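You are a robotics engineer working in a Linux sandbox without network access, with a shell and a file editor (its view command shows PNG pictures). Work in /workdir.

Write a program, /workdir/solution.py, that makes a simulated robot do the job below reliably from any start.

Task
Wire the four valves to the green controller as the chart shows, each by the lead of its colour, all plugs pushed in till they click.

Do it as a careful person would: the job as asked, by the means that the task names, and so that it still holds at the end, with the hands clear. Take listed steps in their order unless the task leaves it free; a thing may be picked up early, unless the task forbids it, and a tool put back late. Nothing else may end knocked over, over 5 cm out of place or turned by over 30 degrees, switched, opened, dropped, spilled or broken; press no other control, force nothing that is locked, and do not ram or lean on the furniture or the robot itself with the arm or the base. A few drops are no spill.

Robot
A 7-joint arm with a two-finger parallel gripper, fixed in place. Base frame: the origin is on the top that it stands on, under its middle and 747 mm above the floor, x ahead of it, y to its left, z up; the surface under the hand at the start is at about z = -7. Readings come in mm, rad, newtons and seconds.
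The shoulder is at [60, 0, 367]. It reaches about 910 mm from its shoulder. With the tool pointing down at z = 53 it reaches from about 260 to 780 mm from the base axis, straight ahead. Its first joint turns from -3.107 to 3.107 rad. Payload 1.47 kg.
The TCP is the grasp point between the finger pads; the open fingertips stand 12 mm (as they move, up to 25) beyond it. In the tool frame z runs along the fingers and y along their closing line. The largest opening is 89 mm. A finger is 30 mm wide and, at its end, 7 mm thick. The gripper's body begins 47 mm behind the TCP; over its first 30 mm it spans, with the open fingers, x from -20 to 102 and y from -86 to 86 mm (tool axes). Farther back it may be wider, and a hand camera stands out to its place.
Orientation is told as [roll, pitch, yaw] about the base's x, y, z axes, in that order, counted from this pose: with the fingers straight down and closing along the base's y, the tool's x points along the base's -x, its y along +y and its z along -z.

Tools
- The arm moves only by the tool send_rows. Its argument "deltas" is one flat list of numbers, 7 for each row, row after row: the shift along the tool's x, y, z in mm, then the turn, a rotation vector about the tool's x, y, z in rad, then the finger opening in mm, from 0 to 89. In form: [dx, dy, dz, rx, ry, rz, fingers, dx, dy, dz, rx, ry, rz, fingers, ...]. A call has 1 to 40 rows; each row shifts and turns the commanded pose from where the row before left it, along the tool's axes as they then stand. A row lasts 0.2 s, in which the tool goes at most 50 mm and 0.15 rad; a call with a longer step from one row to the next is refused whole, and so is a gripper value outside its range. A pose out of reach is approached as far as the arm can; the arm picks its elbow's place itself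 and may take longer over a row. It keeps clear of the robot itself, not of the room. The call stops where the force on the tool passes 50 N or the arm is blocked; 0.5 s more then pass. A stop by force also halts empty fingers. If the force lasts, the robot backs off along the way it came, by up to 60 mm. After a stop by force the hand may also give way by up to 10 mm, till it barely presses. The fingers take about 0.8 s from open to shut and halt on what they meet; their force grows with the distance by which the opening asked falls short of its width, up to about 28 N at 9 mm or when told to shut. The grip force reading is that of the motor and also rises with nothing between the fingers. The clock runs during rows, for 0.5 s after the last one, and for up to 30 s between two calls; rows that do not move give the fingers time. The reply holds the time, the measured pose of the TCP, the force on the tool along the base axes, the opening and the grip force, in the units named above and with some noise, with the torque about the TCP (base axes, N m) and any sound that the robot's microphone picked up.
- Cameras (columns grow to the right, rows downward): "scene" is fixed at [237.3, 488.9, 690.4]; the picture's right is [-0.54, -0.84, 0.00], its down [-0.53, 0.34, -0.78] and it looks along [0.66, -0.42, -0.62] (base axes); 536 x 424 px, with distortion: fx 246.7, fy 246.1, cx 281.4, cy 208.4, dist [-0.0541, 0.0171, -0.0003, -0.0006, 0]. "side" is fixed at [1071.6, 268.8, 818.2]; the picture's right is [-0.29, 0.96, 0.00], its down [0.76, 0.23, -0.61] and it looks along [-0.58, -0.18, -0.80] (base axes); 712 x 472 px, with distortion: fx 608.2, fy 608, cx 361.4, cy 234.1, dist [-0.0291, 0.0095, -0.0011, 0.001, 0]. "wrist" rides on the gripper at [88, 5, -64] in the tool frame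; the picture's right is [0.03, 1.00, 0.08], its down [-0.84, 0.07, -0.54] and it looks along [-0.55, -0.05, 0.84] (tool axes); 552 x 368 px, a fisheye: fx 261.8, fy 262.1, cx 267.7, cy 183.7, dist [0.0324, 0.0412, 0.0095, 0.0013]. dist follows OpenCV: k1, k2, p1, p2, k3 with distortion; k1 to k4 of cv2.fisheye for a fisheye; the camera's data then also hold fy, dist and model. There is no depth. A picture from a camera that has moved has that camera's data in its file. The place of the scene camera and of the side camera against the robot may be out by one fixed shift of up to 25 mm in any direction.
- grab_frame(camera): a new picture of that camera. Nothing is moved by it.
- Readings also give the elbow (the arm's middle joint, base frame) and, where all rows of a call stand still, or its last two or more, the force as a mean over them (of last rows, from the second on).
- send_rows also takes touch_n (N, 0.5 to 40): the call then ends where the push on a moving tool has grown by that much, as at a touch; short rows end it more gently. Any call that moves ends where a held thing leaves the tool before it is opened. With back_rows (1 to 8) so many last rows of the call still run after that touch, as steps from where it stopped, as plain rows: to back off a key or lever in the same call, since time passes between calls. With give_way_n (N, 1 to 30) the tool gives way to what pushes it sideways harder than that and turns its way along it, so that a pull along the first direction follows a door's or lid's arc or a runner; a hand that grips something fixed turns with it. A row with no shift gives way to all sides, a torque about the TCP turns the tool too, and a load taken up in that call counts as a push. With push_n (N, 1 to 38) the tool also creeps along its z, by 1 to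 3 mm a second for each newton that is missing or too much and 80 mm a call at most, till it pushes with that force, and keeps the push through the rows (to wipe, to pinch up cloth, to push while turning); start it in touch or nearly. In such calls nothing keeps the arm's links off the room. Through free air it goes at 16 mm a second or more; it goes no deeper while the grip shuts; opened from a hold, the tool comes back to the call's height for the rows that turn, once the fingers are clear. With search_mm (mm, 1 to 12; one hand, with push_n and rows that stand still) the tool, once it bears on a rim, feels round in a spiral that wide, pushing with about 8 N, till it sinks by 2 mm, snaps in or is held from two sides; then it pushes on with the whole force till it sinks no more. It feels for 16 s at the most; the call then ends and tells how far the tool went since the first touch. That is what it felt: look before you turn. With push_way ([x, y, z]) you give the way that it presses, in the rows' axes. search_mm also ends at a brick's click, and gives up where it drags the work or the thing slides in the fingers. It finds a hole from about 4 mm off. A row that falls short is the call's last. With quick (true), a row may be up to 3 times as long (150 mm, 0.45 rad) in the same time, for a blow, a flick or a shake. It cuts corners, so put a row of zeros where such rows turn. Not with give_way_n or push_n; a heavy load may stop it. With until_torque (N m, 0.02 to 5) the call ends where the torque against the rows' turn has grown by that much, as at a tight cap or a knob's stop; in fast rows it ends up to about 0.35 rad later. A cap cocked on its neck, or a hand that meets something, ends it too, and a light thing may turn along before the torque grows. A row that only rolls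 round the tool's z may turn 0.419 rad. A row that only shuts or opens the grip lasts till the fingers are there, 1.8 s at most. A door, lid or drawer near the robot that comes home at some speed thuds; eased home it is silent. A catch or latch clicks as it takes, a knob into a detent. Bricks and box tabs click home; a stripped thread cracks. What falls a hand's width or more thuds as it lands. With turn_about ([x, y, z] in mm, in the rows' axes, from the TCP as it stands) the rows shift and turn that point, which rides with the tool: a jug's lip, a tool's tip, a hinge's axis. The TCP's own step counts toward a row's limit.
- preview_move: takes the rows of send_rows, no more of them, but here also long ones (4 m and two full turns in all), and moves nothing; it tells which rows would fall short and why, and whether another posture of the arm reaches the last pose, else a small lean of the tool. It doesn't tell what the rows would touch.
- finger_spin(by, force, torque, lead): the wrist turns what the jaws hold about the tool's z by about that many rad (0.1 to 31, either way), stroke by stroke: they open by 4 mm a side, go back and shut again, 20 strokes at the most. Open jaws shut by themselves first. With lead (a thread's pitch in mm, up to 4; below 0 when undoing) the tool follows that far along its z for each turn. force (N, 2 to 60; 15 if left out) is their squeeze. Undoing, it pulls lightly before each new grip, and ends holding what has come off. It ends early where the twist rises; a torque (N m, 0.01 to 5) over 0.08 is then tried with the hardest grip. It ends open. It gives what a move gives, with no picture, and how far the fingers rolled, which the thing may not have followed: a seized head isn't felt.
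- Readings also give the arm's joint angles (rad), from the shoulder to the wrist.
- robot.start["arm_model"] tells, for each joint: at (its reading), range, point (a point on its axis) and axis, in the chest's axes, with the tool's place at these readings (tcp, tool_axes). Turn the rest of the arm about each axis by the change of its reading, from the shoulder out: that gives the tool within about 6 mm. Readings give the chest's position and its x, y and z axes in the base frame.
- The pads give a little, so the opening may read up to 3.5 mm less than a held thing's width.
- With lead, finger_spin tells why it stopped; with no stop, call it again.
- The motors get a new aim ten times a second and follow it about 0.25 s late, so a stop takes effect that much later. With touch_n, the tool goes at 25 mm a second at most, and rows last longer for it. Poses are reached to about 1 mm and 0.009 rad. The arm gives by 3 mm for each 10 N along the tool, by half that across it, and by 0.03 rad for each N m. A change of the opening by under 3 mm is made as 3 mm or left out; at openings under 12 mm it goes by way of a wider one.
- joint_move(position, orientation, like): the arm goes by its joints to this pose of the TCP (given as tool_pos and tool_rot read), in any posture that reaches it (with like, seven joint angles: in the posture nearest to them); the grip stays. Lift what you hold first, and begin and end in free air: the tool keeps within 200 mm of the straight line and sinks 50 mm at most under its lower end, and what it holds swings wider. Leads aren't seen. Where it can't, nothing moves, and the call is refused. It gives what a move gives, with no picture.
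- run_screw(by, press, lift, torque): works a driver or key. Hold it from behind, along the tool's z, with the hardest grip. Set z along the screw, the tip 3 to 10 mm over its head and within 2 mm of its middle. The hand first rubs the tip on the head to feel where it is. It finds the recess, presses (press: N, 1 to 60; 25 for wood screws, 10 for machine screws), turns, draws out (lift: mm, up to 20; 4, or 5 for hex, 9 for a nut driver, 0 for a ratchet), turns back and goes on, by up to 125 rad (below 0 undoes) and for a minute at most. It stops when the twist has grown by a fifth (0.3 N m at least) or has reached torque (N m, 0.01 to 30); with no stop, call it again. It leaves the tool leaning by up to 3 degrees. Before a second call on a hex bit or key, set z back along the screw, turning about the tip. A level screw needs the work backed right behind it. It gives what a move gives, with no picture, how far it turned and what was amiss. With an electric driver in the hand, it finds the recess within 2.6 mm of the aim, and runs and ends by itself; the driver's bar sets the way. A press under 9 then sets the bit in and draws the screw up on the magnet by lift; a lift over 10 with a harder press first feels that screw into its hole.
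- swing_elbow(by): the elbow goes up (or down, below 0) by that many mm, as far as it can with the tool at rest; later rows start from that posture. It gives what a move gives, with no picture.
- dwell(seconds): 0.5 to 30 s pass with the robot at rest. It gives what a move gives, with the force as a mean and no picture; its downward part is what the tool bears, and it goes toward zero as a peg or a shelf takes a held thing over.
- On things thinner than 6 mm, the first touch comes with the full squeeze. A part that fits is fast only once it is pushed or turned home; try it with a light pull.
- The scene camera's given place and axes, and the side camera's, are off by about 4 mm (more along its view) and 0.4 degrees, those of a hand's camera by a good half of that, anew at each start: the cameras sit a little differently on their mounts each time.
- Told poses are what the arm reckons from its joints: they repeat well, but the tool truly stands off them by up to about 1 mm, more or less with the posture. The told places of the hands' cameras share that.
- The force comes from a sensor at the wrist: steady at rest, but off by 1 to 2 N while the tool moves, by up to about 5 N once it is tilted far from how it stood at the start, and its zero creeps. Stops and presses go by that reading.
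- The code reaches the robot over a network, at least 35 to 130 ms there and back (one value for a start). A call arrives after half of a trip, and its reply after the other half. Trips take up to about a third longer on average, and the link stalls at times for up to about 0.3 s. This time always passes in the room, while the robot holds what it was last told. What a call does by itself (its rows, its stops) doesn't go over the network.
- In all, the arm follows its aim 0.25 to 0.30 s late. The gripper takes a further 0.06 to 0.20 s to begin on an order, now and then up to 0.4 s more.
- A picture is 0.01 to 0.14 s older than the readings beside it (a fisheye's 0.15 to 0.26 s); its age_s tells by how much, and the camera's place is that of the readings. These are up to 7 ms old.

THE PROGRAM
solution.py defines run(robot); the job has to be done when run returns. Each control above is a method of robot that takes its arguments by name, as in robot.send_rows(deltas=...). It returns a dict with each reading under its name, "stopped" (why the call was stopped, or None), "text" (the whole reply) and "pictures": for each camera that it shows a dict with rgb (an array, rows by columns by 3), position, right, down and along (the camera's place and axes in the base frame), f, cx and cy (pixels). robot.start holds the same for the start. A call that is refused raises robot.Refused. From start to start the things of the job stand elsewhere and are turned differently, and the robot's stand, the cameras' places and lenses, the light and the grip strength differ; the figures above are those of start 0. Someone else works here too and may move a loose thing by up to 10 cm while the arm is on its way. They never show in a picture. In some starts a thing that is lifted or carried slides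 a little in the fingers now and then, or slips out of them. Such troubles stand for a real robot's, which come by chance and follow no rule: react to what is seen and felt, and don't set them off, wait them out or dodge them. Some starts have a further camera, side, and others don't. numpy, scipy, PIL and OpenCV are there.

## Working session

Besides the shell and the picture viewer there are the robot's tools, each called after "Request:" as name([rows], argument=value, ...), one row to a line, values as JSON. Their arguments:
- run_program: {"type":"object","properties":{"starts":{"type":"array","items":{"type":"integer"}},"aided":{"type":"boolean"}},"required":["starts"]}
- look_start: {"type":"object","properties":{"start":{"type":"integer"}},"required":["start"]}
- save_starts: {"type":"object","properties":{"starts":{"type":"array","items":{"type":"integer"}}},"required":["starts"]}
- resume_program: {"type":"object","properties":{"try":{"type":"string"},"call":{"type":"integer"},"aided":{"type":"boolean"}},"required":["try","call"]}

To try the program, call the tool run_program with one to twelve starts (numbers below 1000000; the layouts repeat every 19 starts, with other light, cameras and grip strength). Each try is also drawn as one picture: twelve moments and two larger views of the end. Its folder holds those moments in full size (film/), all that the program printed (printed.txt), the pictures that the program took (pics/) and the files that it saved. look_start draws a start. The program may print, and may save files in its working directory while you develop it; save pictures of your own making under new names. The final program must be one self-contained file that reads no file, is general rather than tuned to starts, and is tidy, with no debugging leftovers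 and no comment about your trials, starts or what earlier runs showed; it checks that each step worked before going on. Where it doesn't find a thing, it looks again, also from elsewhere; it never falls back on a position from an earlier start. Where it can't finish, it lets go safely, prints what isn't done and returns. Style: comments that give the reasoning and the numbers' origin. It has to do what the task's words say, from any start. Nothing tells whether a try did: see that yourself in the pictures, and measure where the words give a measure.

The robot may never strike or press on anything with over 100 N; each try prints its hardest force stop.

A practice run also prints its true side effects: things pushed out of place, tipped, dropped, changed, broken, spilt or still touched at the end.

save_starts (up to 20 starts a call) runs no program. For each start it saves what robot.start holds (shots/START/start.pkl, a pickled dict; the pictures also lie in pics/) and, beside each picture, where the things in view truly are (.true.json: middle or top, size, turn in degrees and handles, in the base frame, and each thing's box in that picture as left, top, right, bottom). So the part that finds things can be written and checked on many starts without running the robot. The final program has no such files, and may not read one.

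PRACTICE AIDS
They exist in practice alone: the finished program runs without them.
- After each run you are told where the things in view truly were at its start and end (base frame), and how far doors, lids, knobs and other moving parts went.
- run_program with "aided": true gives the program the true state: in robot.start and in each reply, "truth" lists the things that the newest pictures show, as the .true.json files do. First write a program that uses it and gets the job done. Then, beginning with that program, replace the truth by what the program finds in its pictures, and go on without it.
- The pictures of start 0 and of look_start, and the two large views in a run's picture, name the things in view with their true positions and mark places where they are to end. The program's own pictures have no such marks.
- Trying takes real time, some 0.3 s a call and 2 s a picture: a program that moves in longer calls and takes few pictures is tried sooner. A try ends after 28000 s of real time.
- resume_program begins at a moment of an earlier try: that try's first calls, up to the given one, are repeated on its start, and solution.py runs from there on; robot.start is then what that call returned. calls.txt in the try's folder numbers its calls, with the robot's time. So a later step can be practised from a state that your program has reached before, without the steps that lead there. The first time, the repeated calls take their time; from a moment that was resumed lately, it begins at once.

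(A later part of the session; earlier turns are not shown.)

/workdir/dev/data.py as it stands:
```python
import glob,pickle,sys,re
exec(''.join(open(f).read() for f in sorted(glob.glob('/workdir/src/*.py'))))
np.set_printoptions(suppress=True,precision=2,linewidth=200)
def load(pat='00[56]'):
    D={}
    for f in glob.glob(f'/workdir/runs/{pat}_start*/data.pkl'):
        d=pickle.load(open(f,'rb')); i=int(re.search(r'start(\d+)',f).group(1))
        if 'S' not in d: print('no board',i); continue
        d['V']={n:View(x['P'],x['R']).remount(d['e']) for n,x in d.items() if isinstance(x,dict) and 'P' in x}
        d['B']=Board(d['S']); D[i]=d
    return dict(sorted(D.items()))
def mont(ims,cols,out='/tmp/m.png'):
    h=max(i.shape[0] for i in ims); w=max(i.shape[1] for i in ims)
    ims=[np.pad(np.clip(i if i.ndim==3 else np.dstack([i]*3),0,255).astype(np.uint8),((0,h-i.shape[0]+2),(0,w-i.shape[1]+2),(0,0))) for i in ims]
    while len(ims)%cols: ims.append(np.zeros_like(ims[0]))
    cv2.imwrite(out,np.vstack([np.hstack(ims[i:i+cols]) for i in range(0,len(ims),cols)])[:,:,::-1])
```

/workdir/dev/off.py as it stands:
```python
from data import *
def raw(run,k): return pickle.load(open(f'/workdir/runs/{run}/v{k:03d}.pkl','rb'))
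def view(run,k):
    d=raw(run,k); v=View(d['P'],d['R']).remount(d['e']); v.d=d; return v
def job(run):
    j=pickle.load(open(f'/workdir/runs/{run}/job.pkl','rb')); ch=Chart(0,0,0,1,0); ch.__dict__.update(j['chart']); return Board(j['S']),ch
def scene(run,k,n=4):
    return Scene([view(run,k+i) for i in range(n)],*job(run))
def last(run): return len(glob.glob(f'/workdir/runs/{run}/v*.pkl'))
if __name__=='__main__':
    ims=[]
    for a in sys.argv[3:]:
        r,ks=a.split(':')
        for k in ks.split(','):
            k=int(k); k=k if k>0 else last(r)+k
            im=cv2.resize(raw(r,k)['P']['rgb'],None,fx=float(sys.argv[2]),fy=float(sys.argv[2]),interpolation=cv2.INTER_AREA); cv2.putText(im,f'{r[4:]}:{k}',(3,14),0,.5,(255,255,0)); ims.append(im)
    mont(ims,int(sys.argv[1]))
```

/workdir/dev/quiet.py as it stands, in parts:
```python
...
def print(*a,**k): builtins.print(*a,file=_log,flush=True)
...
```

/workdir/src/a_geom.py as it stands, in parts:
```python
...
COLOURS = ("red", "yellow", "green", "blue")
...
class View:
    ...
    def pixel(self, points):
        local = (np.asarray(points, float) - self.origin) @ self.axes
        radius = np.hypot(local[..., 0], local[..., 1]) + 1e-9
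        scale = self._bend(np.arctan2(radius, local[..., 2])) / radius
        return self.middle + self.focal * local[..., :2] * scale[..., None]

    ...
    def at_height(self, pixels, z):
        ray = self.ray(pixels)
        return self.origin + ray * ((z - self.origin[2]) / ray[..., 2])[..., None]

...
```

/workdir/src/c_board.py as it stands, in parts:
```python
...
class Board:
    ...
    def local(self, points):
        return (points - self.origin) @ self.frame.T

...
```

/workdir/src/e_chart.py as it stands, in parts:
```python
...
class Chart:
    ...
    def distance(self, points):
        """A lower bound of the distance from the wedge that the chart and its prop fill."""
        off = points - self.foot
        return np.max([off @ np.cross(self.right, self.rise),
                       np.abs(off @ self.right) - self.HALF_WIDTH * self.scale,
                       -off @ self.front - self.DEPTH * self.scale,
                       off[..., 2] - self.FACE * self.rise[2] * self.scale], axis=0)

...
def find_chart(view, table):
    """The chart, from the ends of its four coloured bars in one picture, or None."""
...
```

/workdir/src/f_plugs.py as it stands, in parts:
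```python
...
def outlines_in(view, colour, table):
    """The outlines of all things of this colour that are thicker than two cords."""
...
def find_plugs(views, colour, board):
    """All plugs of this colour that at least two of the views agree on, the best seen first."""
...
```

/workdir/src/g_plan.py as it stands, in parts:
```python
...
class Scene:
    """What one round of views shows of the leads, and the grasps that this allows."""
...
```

```bash
cd /workdir && cat > dev/pushes.py <<'EOF'
import re,sys,glob
for f in sorted(glob.glob(f'/workdir/runs/{sys.argv[1]}*/log.txt')):
    print(f)
    for blk in open(f).read().split('plug in ')[1:]:
        c,idx=blk.split()[:2]
        if len(sys.argv)>2 and 'shoulder' not in blk: continue
        for n,part in enumerate(blk.split('SURVEY')[0].split('  shoulder')):
            L=[l for l in part.splitlines() if l.startswith('   push')]
            P=[[float(x) for x in re.findall(r'-?\d+\.?\d*',l)]+['*' if 'snap' in l else ''] for l in L]
            if not P: continue
            print(' ',c[0],idx,'SH' if n else '  ',f'xy{P[-1][0]:.1f},{P[-1][1]:.1f} F{P[-1][3]:.0f},{P[-1][4]:.0f} w{P[-1][6]}',' '.join(f'{p[2]:.1f}:{p[5]:.0f}{p[-1]}' for p in P[1:]))
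EOF
cd dev && python3 pushes.py 009 sh
```

```text
/workdir/runs/009_start0/log.txt
  y 3    xy0.2,0.8 F-2,-1 w13.5 8.9:0 7.8:3 7.3:4 6.7:7 6.3:9 5.5:10 5.0:12 4.4:15 3.9:17 3.6:19
  y 3 SH xy-0.1,-0.5 F-2,-1 w7.9 7.6:-0 5.5:0 4.6:0 4.3:4 4.1:6 3.8:8 3.6:10 3.1:13 3.1:16 3.0:19 -0.3:20*
  r 5    xy0.6,0.6 F-2,-1 w13.5 9.2:0 8.2:3 7.6:5 7.1:7 7.0:8 6.6:11 5.5:13 5.1:14 4.8:16 4.3:18
  r 5 SH xy-0.3,0.2 F-2,-1 w3.3 9.1:0 7.1:0 6.0:0 4.4:2 4.4:4 4.2:5 4.0:7 3.5:10 3.3:12 3.5:15 3.5:18 3.4:20 -0.7:17*
  r 1    xy0.4,1.1 F-1,-2 w13.9 9.3:0 8.0:2 7.1:4 6.4:8 5.7:9 4.9:12 4.2:14 3.7:17
  r 1 SH xy-0.3,0.3 F-5,-2 w2.6 10.2:0 8.2:0 7.0:0 5.2:0 4.2:0 4.0:5 3.9:7 3.8:10 3.6:15 3.5:18 3.1:22 3.1:26 0.6:26*
  b 4    xy-0.3,0.3 F-2,-2 w13.5 8.7:1 7.9:3 7.2:5 6.7:7 6.4:9 6.1:11 5.0:13 4.5:16 4.2:18
  b 4 SH xy3.2,1.6 F-2,-2 w8.9 7.9:-0 5.9:0 4.9:0 4.5:3 4.3:5 3.8:6 3.6:8 3.4:12 3.3:14 3.2:16 2.7:17 2.7:21 2.7:24 2.6:27 2.5:29 2.4:30 2.5:34 2.4:36 2.3:38 2.2:41
/workdir/runs/009_start10/log.txt
  r 1    xy0.8,1.5 F-2,-1 w13.7 8.2:1 7.2:3 6.4:5 5.9:7 4.9:10 4.7:12 4.1:16 3.7:17 3.2:19
  r 1 SH xy1.1,0.1 F-4,-1 w7.9 10.0:0 8.5:0 6.8:0 5.8:0 4.5:0 3.3:3 3.2:5 3.2:10 3.2:12 3.1:18 3.0:20 3.0:23 2.6:27 -0.9:26*
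  b 7    xy-0.5,0.0 F-3,-1 w14.0 8.8:-0 7.0:2 6.6:3 6.2:5 6.1:5 5.3:7 5.1:9 4.9:10 4.1:11 4.0:12 3.6:15 3.4:16 3.2:17
  b 7 SH xy0.1,-2.3 F-3,-1 w3.2 7.3:0 5.0:0 4.4:1 4.1:3 4.0:4 3.6:5 3.3:6 3.2:8 3.2:9 3.1:12 3.0:13 2.9:16 2.9:17 2.9:20 2.9:21 2.8:23 2.8:25 -1.3:22*
  g 6    xy0.4,0.1 F-3,0 w14.0 9.0:0 7.8:2 7.3:4 6.7:5 6.3:8 6.2:9 5.3:11 5.1:12 4.9:14 4.2:16 3.6:18
  g 6 SH xy0.9,-1.2 F-2,-0 w9.7 7.8:0 5.8:0 5.0:0 3.7:2 3.6:4 3.5:5 3.1:7 2.9:9 2.8:11 2.6:14 2.4:15 2.4:17 2.1:20 2.1:22 2.0:25 -1.4:21*
/workdir/runs/009_start4/log.txt
  y 3    xy0.3,1.6 F-3,-1 w14.8 9.0:0 8.2:2 7.4:4 6.9:6 6.3:8 5.7:11 5.5:12 4.4:16 4.4:16 3.5:19
  y 3 SH xy0.5,-0.8 F-2,-0 w8.4 7.1:0 6.3:0 4.5:0 4.0:1 3.9:4 3.7:6 3.3:9 3.1:12 3.1:15 3.1:19 3.0:21 0.9:21 -0.8:20*
  b 4    xy0.1,1.2 F-2,-1 w14.8 8.7:1 7.5:3 7.2:5 6.6:6 5.9:8 5.4:11 4.8:13 4.6:15 4.2:17 3.9:18
  b 4 SH xy0.1,0.5 F-2,-1 w8.1 10.2:0 8.1:0 7.4:0 5.2:0 4.1:0 3.3:4 3.2:6 3.2:9 3.1:10 3.0:15 2.2:16 1.4:16 -0.3:16*
/workdir/runs/009_start9/log.txt
  b 4    xy0.1,0.4 F-2,-2 w13.6 9.0:1 8.3:3 7.5:4 6.8:6 6.0:8 6.0:11 5.4:12 5.1:14 4.7:17 4.2:19
  b 4 SH xy0.3,1.3 F-3,-3 w8.8 9.8:0 7.8:0 7.0:0 4.7:1 4.3:2 4.1:5 3.7:6 3.5:10 3.5:12 3.4:15 3.6:17 3.6:19 3.5:23 3.5:24 3.3:28 3.2:30 -0.6:28*
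  b 7    xy-0.2,0.9 F-3,-1 w13.6 8.7:0 8.0:3 7.6:4 7.1:5 6.9:6 6.3:8 5.9:10 5.9:11 5.3:12 5.0:14 4.9:15 4.4:16 4.0:18
  b 7 SH xy0.9,-0.9 F-1,-1 w6.8 6.6:0 5.5:0 4.5:2 4.3:4 4.2:6 4.0:7 4.0:8 4.0:10 3.7:12 3.4:13 3.3:15 3.3:16 2.6:18 2.6:18 -0.5:17*
```

```bash
cd /workdir && awk '$1>=76 && $1<=96' runs/009_start0/trace.txt | cut -c1-230 | sed 's/q \[[^]]*\]//' ; echo; awk '$1>=402 && $1<=435' runs/009_start0/trace.txt | cut -c1-260 | sed 's/q \[[^]]*\]//'; cd dev; python3 off.py 2 1 009_start0:16,17,57,58
```

```text
76 120.0 [468.  179.6  86.1] [ 94. -33.] F [3.27 1.42 3.53] w 13.5  None 
77 121.8 [467.9 179.6  86. ] [ 94. -33.] F [ 0.32 -0.04  0.45] w 20.5  None 
78 124.1 [466.3 157.8 108. ] [93. -0.] F [0.06 0.27 0.36] w 20.8  None 
79 125.7 [466.4 157.8 108. ] [93. -0.] F [0.31 0.06 0.42] w 9.2  None 
80 126.8 [466.3 157.9 108. ] [93. -0.] F [0.35 0.07 0.5 ] w 9.2  None 
82 128.1 [466.1 158.  107. ] [93. -0.] F [0.29 0.06 0.48] w 9.2  None 
83 129.3 [466.4 157.8 104.9] [93. -0.] F [0.27 0.03 0.55] w 9.2  None 
84 130.5 [466.3 157.8 104. ] [93. -0.] F [0.27 0.01 0.85] w 9.2  None 
85 131.7 [467.2 158.1 103.7] [93. -0.] F [-0.01 -0.31  4.15] w 9.2  None 
86 132.9 [467.6 158.2 103.5] [93. -0.] F [ 0.38 -0.35  6.27] w 9.2  None 
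87 134.1 [468.6 158.2 103.2] [93. -0.] F [ 0.41 -0.41  8.02] w 9.2  None 
88 135.3 [469.1 158.2 103. ] [93.  0.] F [-0.13  0.04 10.27] w 9.2  None 
89 136.5 [469.7 158.6 102.5] [93. -0.] F [ 0.5 -0.4 13.8] w 9.6  None 
90 137.8 [469.8 158.9 102.5] [93. -0.] F [-0.32 -1.12 16.7 ] w 9.6  None 
91 139.0 [470.  158.8 102.4] [94. -0.] F [-1.58  0.   19.31] w 9.6  None 
92 140.2 [468.8 158.6  99.1] [93. -0.] F [-1.27 -0.98 20.73] w 7.9  stopped in row 3: the force on the tool passed its limit at 50 N (the readings are from after the stop); the commande
93 141.4 [468.8 158.6  99.1] [93. -0.] F [-0.96 -1.86  3.31] w 7.9  None 
94 143.2 [469.  159.8 108.8] [94.  0.] F [ 0.13 -0.02 -1.62] w 9.2  stopped in row 5: the held thing left the tool; the commanded pose is now the measured one 
95 144.6 [469.  159.7 108.7] [94.  0.] F [ 0.1  -0.03  0.51] w 16.5  None 
96 149.2 [468.9 160.6 199.8] [94. -0.] F [0.02 0.17 0.35] w 16.5  None 

402 683.5 [492.9 181.8  85.5] [114. -47.] F [3.5  1.63 4.41] w 13.5  None 
403 685.3 [493.1 181.9  85.6] [114. -47.] F [1.31 1.02 0.84] w 20.5  None 
404 687.7 [500.8 159.9 108.4] [113.   0.] F [0.5  0.58 0.18] w 20.5  None 
405 689.3 [500.8 159.9 108.4] [113.   0.] F [0.08 0.11 0.43] w 8.9  None 
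406 690.4 [500.8 159.9 108.4] [113.   0.] F [-0.05 -0.02  0.52] w 8.9  None 
408 691.7 [500.8 160.1 107.3] [113.   0.] F [-0.04  0.06  0.51] w 8.9  None 
409 692.9 [500.6 160.1 105.3] [113.   0.] F [-0.08  0.15  0.65] w 8.9  None 
410 694.1 [500.7 159.9 104.3] [113.   0.] F [0.09 0.07 0.53] w 8.9  None 
411 695.3 [501.3 160.3 103.9] [113.   0.] F [ 0.03 -0.15  3.27] w 8.9  None 
412 696.5 [501.4 160.4 103.7] [113.   0.] F [ 0.64 -0.17  5.25] w 8.9  None 
413 697.7 [502.1 160.7 103.2] [113.   0.] F [0.93 0.42 6.91] w 9.2  None 
414 698.9 [502.4 160.9 103. ] [113.   0.] F [1.   0.19 8.79] w 8.9  None 
415 700.1 [502.8 161.6 102.8] [113.   0.] F [ 0.51 -0.08 12.18] w 9.2  None 
416 701.3 [503.  161.6 102.7] [113.   0.] F [ 0.21  0.09 14.38] w 9.2  None 
417 702.5 [503.2 161.7 102.6] [113.   0.] F [-0.31 -0.45 16.46] w 9.2  None 
418 704.3 [504.  162.2 102.1] [113.   0.] F [ 0.62 -0.22 17.8 ] w 8.9  None 
419 705.5 [504.2 162.2 102.1] [113.   0.] F [-1.22 -0.78 21.85] w 8.9  None 
420 706.7 [504.2 162.3 102.1] [113.   0.] F [-0.95 -1.99 24.08] w 8.2  None 
421 707.9 [504.3 162.4 102. ] [113.   0.] F [-1.12 -1.55 27.04] w 8.9  None 
422 709.1 [504.4 162.5 101.9] [113.   0.] F [-1.42 -1.91 29.22] w 8.9  None 
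423 710.3 [504.5 162.5 101.8] [113.   0.] F [-1.2  -1.07 30.63] w 8.9  None 
424 711.5 [505.  162.6 101.9] [113.   0.] F [-1.86 -1.93 34.27] w 8.9  None 
425 712.8 [505.1 162.6 101.8] [113.   0.] F [-1.96 -1.26 36.11] w 8.9  None 
426 714.0 [505.3 162.6 101.7] [113.   0.] F [-2.4  -1.84 38.19] w 8.9  None 
427 715.2 [505.4 162.7 101.6] [113.   0.] F [-1.72 -2.11 41.4 ] w 8.9  None 
428 716.4 [502.7 160.3 102.3] [113.   0.] F [ 2.29  1.95 16.36] w 7.3  None 
429 718.2 [501.  158.7 102.8] [113.   0.] F [0.81 1.07 8.59] w 7.9  stopped in row 3: the held thing left the tool; the commanded pose is now the measured one 
430 719.4 [500.9 158.5 105.5] [113.   0.] F [ 0.17  0.19 -0.1 ] w 7.9  None 
431 720.8 [502.5 161.4 110.4] [113.   0.] F [-0.01  0.04  0.27] w 7.9  None 
432 722.2 [502.5 161.4 110.4] [113.   0.] F [0.08 0.02 0.35] w 20.8  None 
433 726.0 [475.2 222.5 122. ] [113. -47.] F [0.46 0.21 0.51] w 20.8  None 
434 728.6 [475.7 222.6 239.9] [113.  -0.] F [-0.07 -0.15  0.59] w 20.8  None 
435 730.0 [475.7 222.6 239.8] [113.  -0.] F [ 0.07 -0.04  0.26] w 26.7  None 
```

View /tmp/m.png

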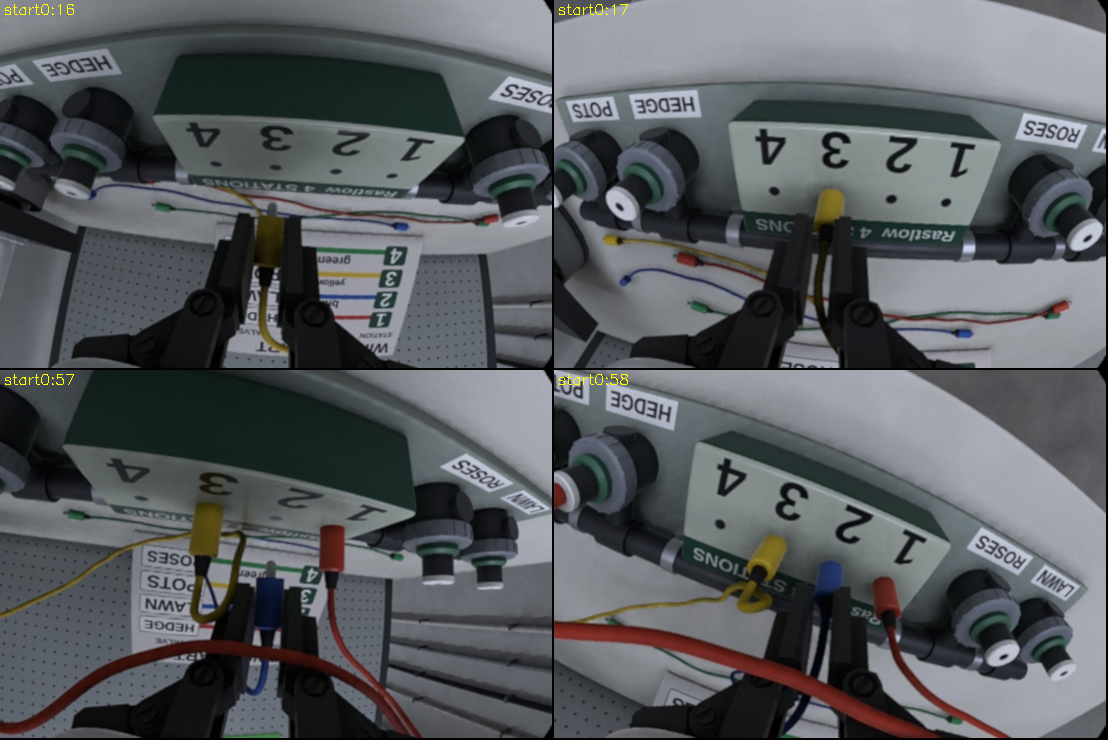

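```bash
cd /workdir && cat dev/data.py dev/plan_all.py; tail -32 runs/009_start4/trace.txt | cut -c1-250 | grep -v "^[0-9]* [0-9]" ; awk '$1>=618 && $1<=624' runs/009_start4/trace.txt | cut -c1-300; grep -A6 "SURVEY call 605" runs/009_start4/log.txt;  grep -E "loose|^SURVEY|^lay|\[v.*call (33|64|95|147)\]" runs/009_start9/log.txt | head -20; cd dev; python3 off.py 2 1 009_start4:0,-1 009_start9:0,-1,-4 009_start0:51
```

```text
import glob,pickle,sys,re
exec(''.join(open(f).read() for f in sorted(glob.glob('/workdir/src/*.py'))))
np.set_printoptions(suppress=True,precision=2,linewidth=200)
def load(pat='00[56]'):
    D={}
    for f in glob.glob(f'/workdir/runs/{pat}_start*/data.pkl'):
        d=pickle.load(open(f,'rb')); i=int(re.search(r'start(\d+)',f).group(1))
        if 'S' not in d: print('no board',i); continue
        d['V']={n:View(x['P'],x['R']).remount(d['e']) for n,x in d.items() if isinstance(x,dict) and 'P' in x}
        d['B']=Board(d['S']); D[i]=d
    return dict(sorted(D.items()))
def mont(ims,cols,out='/tmp/m.png'):
    h=max(i.shape[0] for i in ims); w=max(i.shape[1] for i in ims)
    ims=[np.pad(np.clip(i if i.ndim==3 else np.dstack([i]*3),0,255).astype(np.uint8),((0,h-i.shape[0]+2),(0,w-i.shape[1]+2),(0,0))) for i in ims]
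    while len(ims)%cols: ims.append(np.zeros_like(ims[0]))
    cv2.imwrite(out,np.vstack([np.hstack(ims[i:i+cols]) for i in range(0,len(ims),cols)])[:,:,::-1])
from off import *
import time
D=load()
for i,d in D.items():
    B=d['B']; sc=Scene([d['V'][n] for n in ('s0','s1','s2')],B,find_chart(d['V']['c0'],B.origin[2])); s=''; t0=time.time()
    J=Job.__new__(Job); J.board=B; J.wiring={'green':[2,6],'yellow':[0,3],'blue':[4,7],'red':[1,5]}; J.clicked=set()
    for c in COLOURS:
        for p in sc.loose[c]:
            g=next(sc.plug_grasps(p,True),None)
            if g is None:
                w=next(J.lay_ways(sc,c,sc.holds_behind(p),True),None)
                s+=f' {c[0]}{B.local(p.middle)[:2].round()}'+(f'L{np.linalg.norm(w[0]-p.middle):.0f}>{B.local(w[3].corner)[:2].round()}' if w else 'NONE')
    print(i,s.replace('.','').replace('[ ','['),round(time.time()-t0,1))
618 1056.2 [624.8 -29.5 243.1] [87. 25.] F [ 0.66 -0.09 -0.53] w 88.4 q [-0.18  0.45 -0.03  1.72  0.5   1.1  -1.98] None 
620 1059.5 [524.6 -24.4 243.1] [ 87. -50.] F [ 0.29 -2.31 -2.47] w 88.4 q [ 0.47  0.32 -0.18  2.04 -0.8   1.27 -0.79] None 
621 1060.6 [524.7 -24.4 243. ] [ 87. -50.] F [ 0.42 -2.17 -2.49] w 88.4 q [ 0.47  0.32 -0.18  2.04 -0.8   1.27 -0.79] None 
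623 1063.5 [495.2 -23.6 242.8] [87. 15.] F [ 0.65 -0.43 -0.9 ] w 88.4 q [ 0.11  0.03 -0.28  2.27  0.34  0.9  -1.91] None 
624 1065.5 [495.2 -22.2 244. ] [87. 15.] F [ 0.59 -0.54 -1.04] w 88.4 q [ 0.11  0.02 -0.28  2.28  0.35  0.9  -1.9 ] None 
SURVEY call 605 t 1039.2 [0, 1, 2, 3, 4, 5, 6]
    [v86 call 610]
    [v87 call 613]
    [v88 call 616]
    [v89 call 619]
    [v90 call 622]
  loose {'r': [], 'y': [], 'g': [], 'b': []}
SURVEY call 28 t 39.5 []
    [v10 call 33]
  loose {'r': [(692, 99, -2, -8), (191, -8, -2, 179)], 'y': [(296, 65, -2, -172), (832, 146, -2, 10)], 'g': [(796, 87, -2, 15), (257, -45, -2, -168)], 'b': [(716, 17, -2, 25)]}
lay out yellow [344.  72.  -6.] [190.   0. 187.] [365.  23.  -2.] False
SURVEY call 59 t 97.0 []
    [v15 call 64]
  loose {'r': [(693, 99, -2, -4), (191, -8, -2, 177)], 'y': [(317, 15, -2, -176), (839, 147, -2, 6)], 'g': [(796, 87, -2, 14), (256, -46, -2, -171)], 'b': [(716, 17, -2, 25)]}
lay out yellow [568.  79.  -6.] [27. 25.  7.] [493.  18.  -2.] True
SURVEY call 90 t 171.6 []
    [v20 call 95]
  loose {'r': [(694, 99, -2, -4), (191, -8, -2, 177)], 'y': [(757, 114, -2, 23)], 'g': [(796, 87, -2, 14), (256, -46, -2, -169)], 'b': [(716, 17, -2, 24)]}
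SURVEY call 142 t 262.9 [3]
    [v27 call 147]
  loose {'r': [(694, 100, -2, -4), (190, -8, -2, 177)], 'y': [], 'g': [(796, 87, -2, 15), (256, -46, -2, -170)], 'b': [(716, 17, -2, 22)]}
SURVEY call 194 t 350.0 [1, 3]
  loose {'r': [(696, 106, -2, 32)], 'y': [], 'g': [(796, 87, -2, 13), (257, -46, -2, -171)], 'b': [(716, 17, -2, 22)]}
SURVEY call 244 t 434.5 [1, 3, 5]
  loose {'r': [], 'y': [], 'g': [(796, 87, -2, 14), (258, -45, -2, -169)], 'b': [(716, 17, -2, 23)]}
SURVEY call 294 t 520.5 [1, 2, 3, 5]
  loose {'r': [], 'y': [], 'g': [(810, 89, -2, 11)], 'b': [(716, 17, -2, 22)]}
```

View /tmp/m.png

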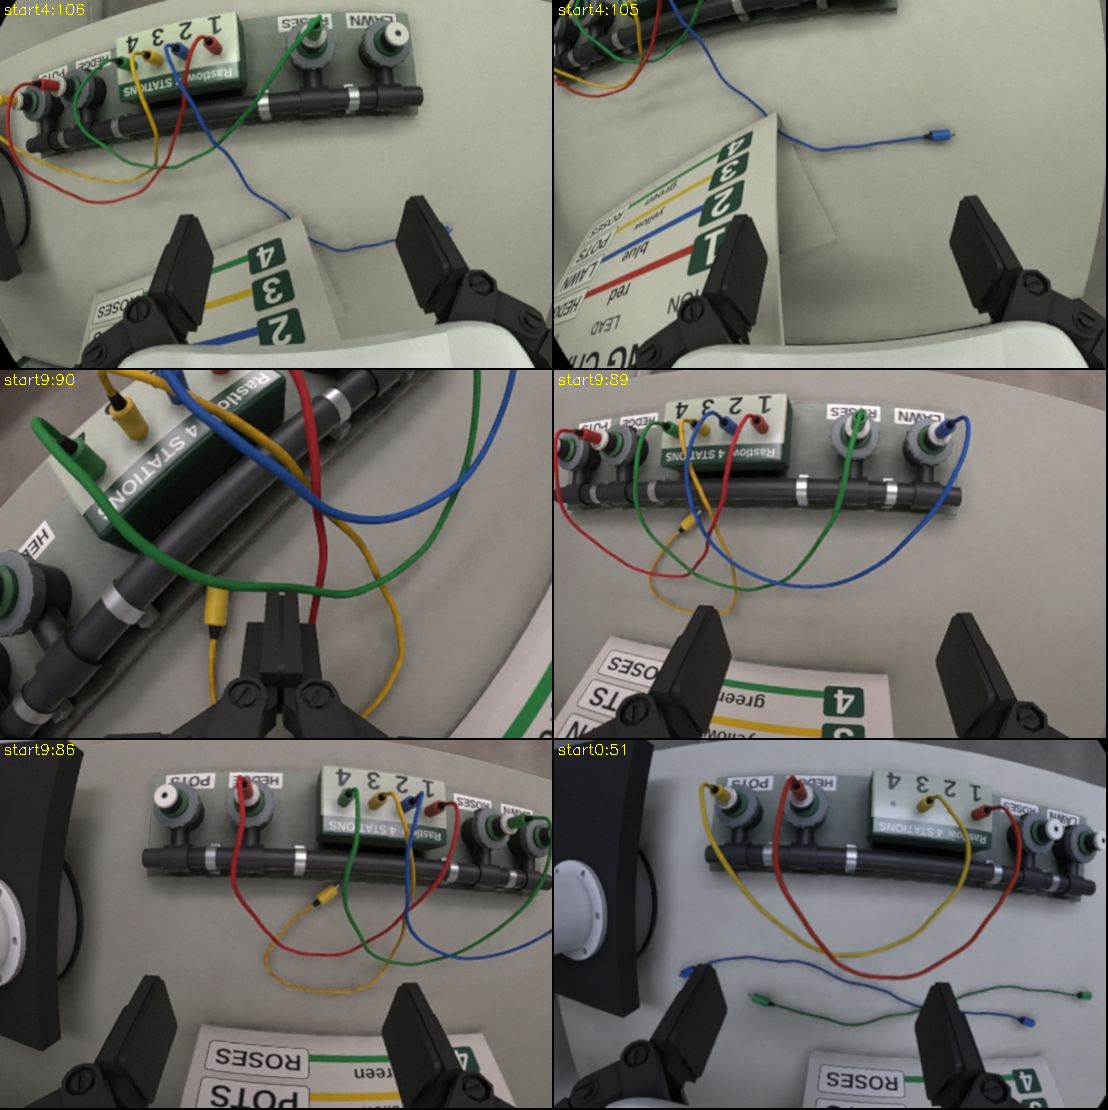

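```bash
cd /workdir/dev && cat > t1.py <<'EOF'
from off import *
r='009_start4'; prev=None
for k in range(1,last(r)+1):
    d=raw(r,k)
    for t in d['truth'] or []:
        if 'chart' in t['name']:
            c=np.round(t['centre']).tolist()
            if c!=prev: print(k,d['call'],c,t.get('turn'))
            prev=c
r='009_start9'; B,ch=job(r)
for k0 in (20,27):
    V=[view(r,k0+i) for i in range(4)]
    for v in V:
        print(k0,[ (v.at_height(v.pixel(v.origin+o.ray),-2).round(), round(o.width*np.linalg.norm(v.at_height(v.pixel(v.origin+o.ray),-2)-v.origin),1), round(o.length/o.width,2)) for o in outlines_in(v,'yellow',B.origin[2])])
    print([(p.middle,B.local(p.middle),B.distance(p.middle)) for p in find_plugs(V,'yellow',B)])
    print([t['centre'] for t in V[0].d['truth'] if t['name']=='yellow plug'])
EOF
python3 t1.py; python3 off.py 2 1 009_start9:15,18,20,23
```

```text
2 7 [461.0, -275.0, 126.0] None
84 566 [448.0, -248.0, 126.0] None
20 [(array([450., 103.,  -2.]), np.float64(18.0), np.float64(1.57)), (array([758., 114.,  -2.]), np.float64(15.9), np.float64(1.65))]
20 [(array([450., 102.,  -2.]), np.float64(18.7), np.float64(1.58))]
20 [(array([447., 102.,  -2.]), np.float64(19.1), np.float64(1.49)), (array([756., 113.,  -2.]), np.float64(16.1), np.float64(1.76))]
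20 [(array([448., 102.,  -2.]), np.float64(17.8), np.float64(1.56)), (array([757., 114.,  -2.]), np.float64(15.8), np.float64(1.76))]
[(array([756.62, 113.83,  -0.88]), array([ 259.26, -116.24,    7.6 ]), np.float64(31.188382200516813))]
[[760.0, 115.0, -2.0], [454.0, 103.0, -2.0]]
27 [(array([488., 222.,  -2.]), np.float64(16.7), np.float64(1.63)), (array([451., 100.,  -2.]), np.float64(17.1), np.float64(1.71))]
27 [(array([562., 141.,  -2.]), np.float64(12.5), np.float64(3.45)), (array([451., 100.,  -2.]), np.float64(18.9), np.float64(1.56))]
27 [(array([450.,  99.,  -2.]), np.float64(20.3), np.float64(1.51)), (array([420.,  78.,  -2.]), np.float64(13.5), np.float64(1.58))]
27 [(array([433., 216.,  -2.]), np.float64(17.0), np.float64(1.75)), (array([394., 182.,  -2.]), np.float64(9.0), np.float64(1.0)), (array([442.,  95.,  -2.]), np.float64(21.0), np.float64(2.06))]
[(array([468.74, 196.89,  60.96]), array([-16.82,   0.16,  69.44]), np.float64(11.405040851116745))]
[[469.0, 196.0, 57.0], [455.0, 101.0, -2.0]]
```

View /tmp/m.png

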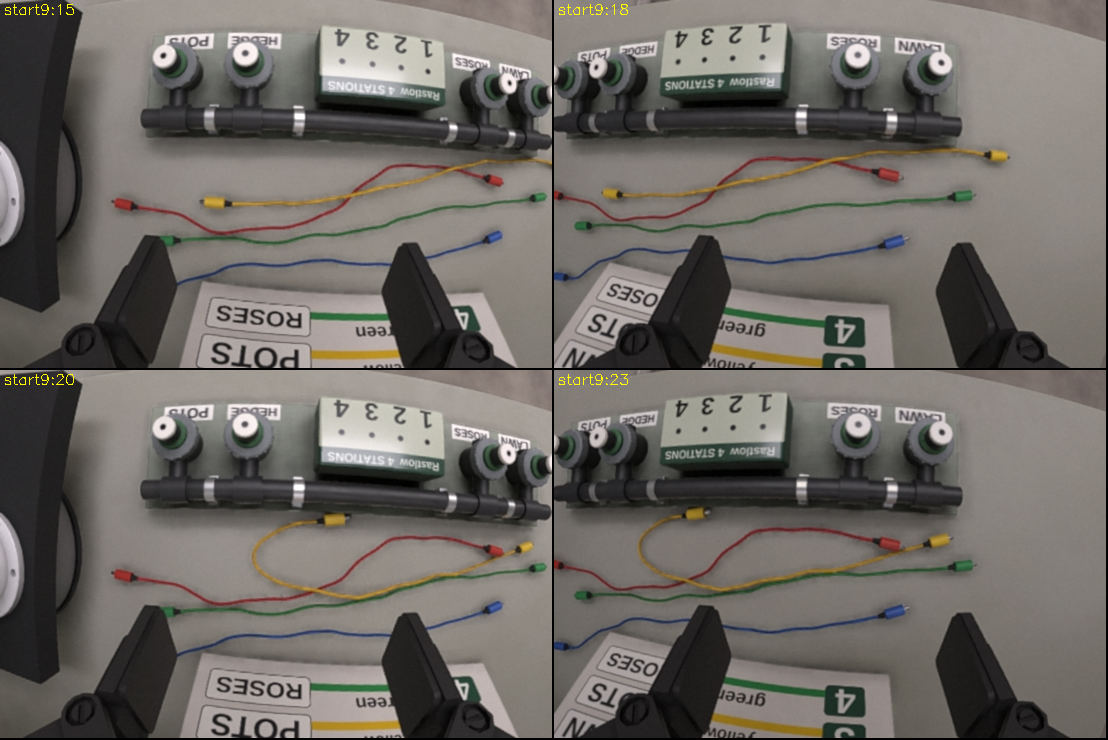

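```bash
cd /workdir && awk '$1>=546 && $1<=567' runs/009_start4/trace.txt | cut -c1-200; cd dev; python3 off.py 2 1 009_start4:79,80,82,83,84,87; cat > t1.py <<'EOF'
from off import *
for r in sorted(x.split('/')[-1] for x in glob.glob('/workdir/runs/00[89]_start*')):
  prev=None
  for k in range(1,last(r)+1):
    d=raw(r,k)
    for t in d['truth'] or []:
        if 'chart' in t['name']:
            c=np.round(t['centre']).tolist()
            if c!=prev: print(r,k,d['call'],c)
            prev=c
EOF
python3 t1.py
```

```text
546 939.7 [495.2 -23.9 242.2] [87. 15.] F [ 0.13  0.12 -0.72] w 88.7 q [ 0.01  0.02 -0.17  2.28  0.34  0.89 -1.91] None 
547 preview every row is in reach
548 946.3 [461.7 -75.  190.7] [185.   0.] F [ 0.6  -0.58 -1.25] w 0.0 q [-1.68  0.69  1.55  2.38 -0.89  0.97 -2.77] None 
549 949.5 [ 356.4 -124.5   74.7] [185.  57.] F [ 1.94 -1.53  0.51] w 0.0 q [-0.94  1.06  0.83  1.82 -0.76  1.75 -2.85] None 
550 950.6 [ 356.4 -124.6   74.8] [185.  57.] F [ 1.94 -1.36  0.53] w 0.0 q [-0.94  1.05  0.83  1.82 -0.76  1.75 -2.85] None 
552 953.8 [352.6 -85.5  36.3] [185.  57.] F [ 2.   -1.29  0.64] w 0.0 q [-0.88  1.15  0.81  1.82 -0.78  1.69 -2.77] None 
553 955.6 [352.7 -85.6  36.4] [185.  57.] F [ 2.08 -1.36  0.68] w 26.7 q [-0.88  1.15  0.82  1.82 -0.78  1.69 -2.77] None 
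554 958.4 [353.8 -84.8  19.3] [186.  57.] F [ 1.6 -1.4  1.4] w 26.7 q [-0.85  1.19  0.79  1.8  -0.8   1.68 -2.77] stopped in row 11: the force on the tool changed by as much as was asked; the commande
555 959.6 [353.7 -84.6  20.1] [186.  57.] F [ 1.88 -1.26  0.5 ] w 26.7 q [-0.85  1.18  0.79  1.8  -0.8   1.68 -2.77] None 
556 961.2 [353.7 -84.6  20. ] [186.  57.] F [ 1.87 -1.18  0.47] w 14.8 q [-0.85  1.18  0.79  1.8  -0.8   1.68 -2.77] None 
557 962.9 [353.3 -84.8  36.7] [185.  57.] F [ 1.85 -1.35  0.28] w 14.8 q [-0.87  1.15  0.81  1.82 -0.76  1.69 -2.77] None 
558 966.1 [ 356.4 -124.4   75.2] [185.  57.] F [ 1.77 -1.15  0.21] w 14.8 q [-0.94  1.05  0.83  1.83 -0.75  1.75 -2.85] None 
559 967.1 [ 356.3 -124.4   75.1] [185.  57.] F [ 1.81 -1.09  0.16] w 14.8 q [-0.94  1.05  0.83  1.83 -0.75  1.75 -2.85] None 
561 preview every row is in reach
562 973.8 [461.4 -76.1 150.2] [184.  19.] F [ 1.09 -0.7  -0.87] w 14.8 q [-1.24  0.76  1.21  2.1  -0.78  1.26 -2.8 ] None 
563 979.0 [515.2   6.7 190. ] [88.  0.] F [ 0.47 -0.57 -1.57] w 14.8 q [-1.07  0.35  1.1   2.26 -0.46  0.77 -1.18] None 
564 986.2 [521.3 144.7 116. ] [ 87. -33.] F [ 0.71 -2.08 -2.39] w 14.8 q [-0.1   0.75  0.71  1.84 -0.97  1.33 -0.4 ] None 
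565 987.3 [521.3 144.7 116.1] [ 87. -33.] F [ 0.72 -2.1  -2.29] w 14.8 q [-0.1   0.75  0.71  1.84 -0.97  1.33 -0.4 ] None 
567 989.0 [521.6 145.5 102.8] [ 87. -33.] F [ 0.25 -1.7  -2.12] w 14.8 q [-0.09  0.78  0.7   1.84 -0.98  1.31 -0.39] None 
008_start0 2 7 [587.0, -279.0, 125.0]
008_start16 3 10 [496.0, -314.0, 116.0]
008_start3 2 7 [575.0, -293.0, 123.0]
008_start8 3 10 [425.0, -327.0, 128.0]
009_start0 2 7 [587.0, -279.0, 125.0]
009_start10 2 7 [469.0, -327.0, 125.0]
009_start4 2 7 [461.0, -275.0, 126.0]
009_start4 84 566 [448.0, -248.0, 126.0]
009_start9 1 4 [523.0, -180.0, 124.0]
009_start9 39 223 [522.0, -183.0, 124.0]
```

View /tmp/m.png

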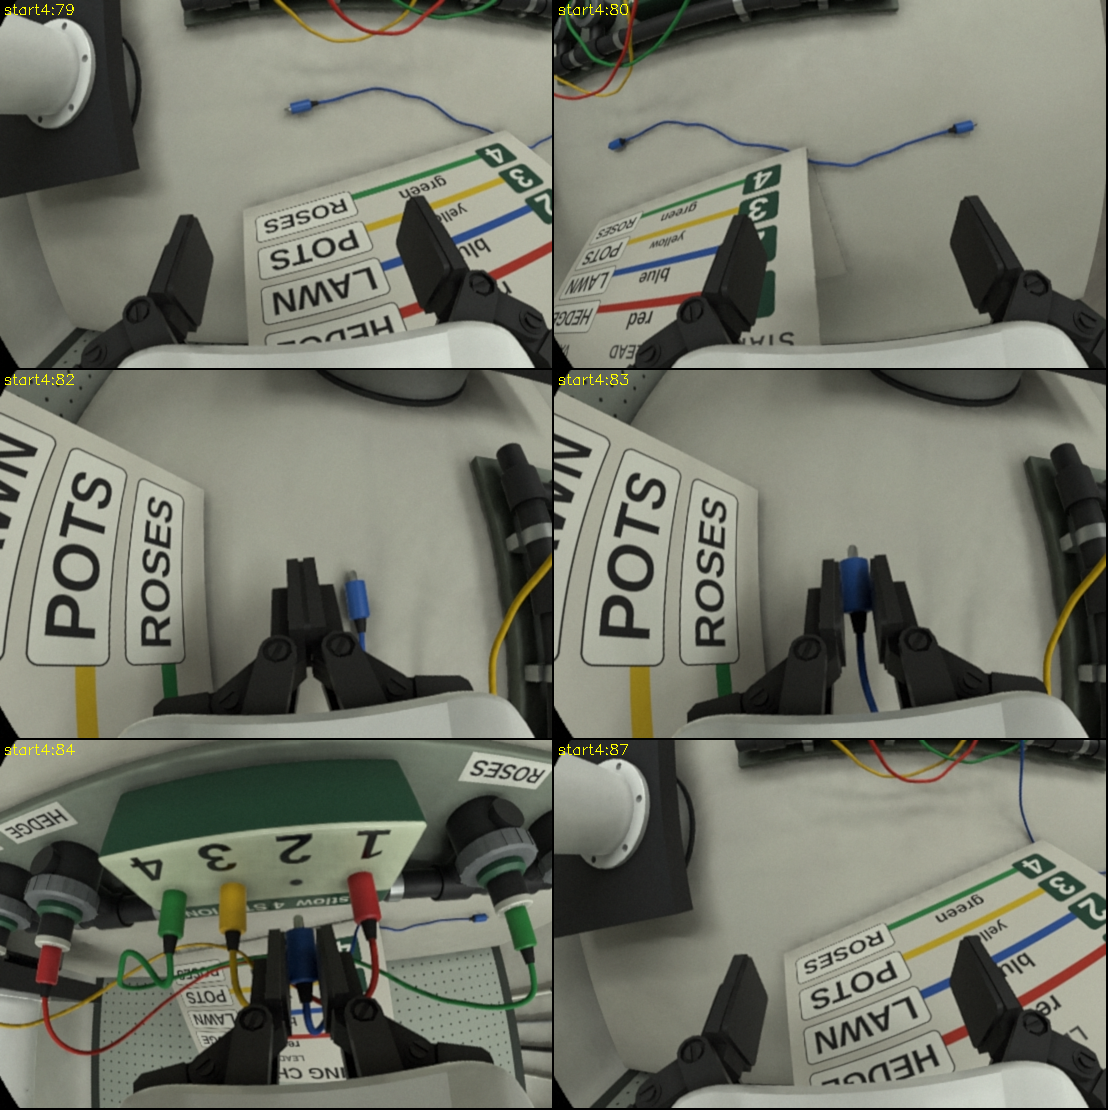

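```bash
cd /workdir/dev && cat > t1.py <<'EOF'
from off import *
D=load(); ims=[]
for i,d in D.items():
    B=d['B']; ch=find_chart(d['V']['c0'],B.origin[2]); sc=Scene([d['V'][n] for n in ('s0','s1','s2')],B,ch)
    s=''
    for c in COLOURS:
        P=sc.cords[c]; P=P[P[:,2]<sc.table+15]; dd=ch.distance(P); k=np.argsort(dd)[3]
        if dd[k]<25: s+=f' {c} {dd[k]:.0f} at right {(P[k]-ch.foot)@ch.right:.0f} front {(P[k]-ch.foot)@ch.front:.0f};'
        fr=((P-ch.foot)@ch.front).min()
        if fr<0: s+=f' {c} behind {fr:.0f};'
    print(i,s)
    if s:
        v=d['V']['c0']; im=v.rgb.astype(np.uint8).copy(); cv2.putText(im,str(i),(5,20),0,.7,(255,255,0),2); ims.append(im)
mont(ims,3)
EOF
python3 t1.py
```

```text
0 
1  green 8 at right 221 front 7; blue 12 at right -225 front 8; blue behind -23;
2  blue 8 at right 189 front 8; blue behind -37;
3 
4  blue -0 at right -180 front -2; blue behind -49;
5  blue behind -4;
6  blue -2 at right 26 front -4; blue behind -4;
7 
8 
9  blue 0 at right 211 front -1; blue behind -62;
10  blue 13 at right -183 front 14;
11  blue 18 at right 80 front 19; blue behind -28;
12  green behind -23;
13 
14  green 23 at right -159 front 25;
16  blue -2 at right -47 front -4; blue behind -5;
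17  blue behind -28;
18  green -3 at right 203 front -5; green behind -21;
```

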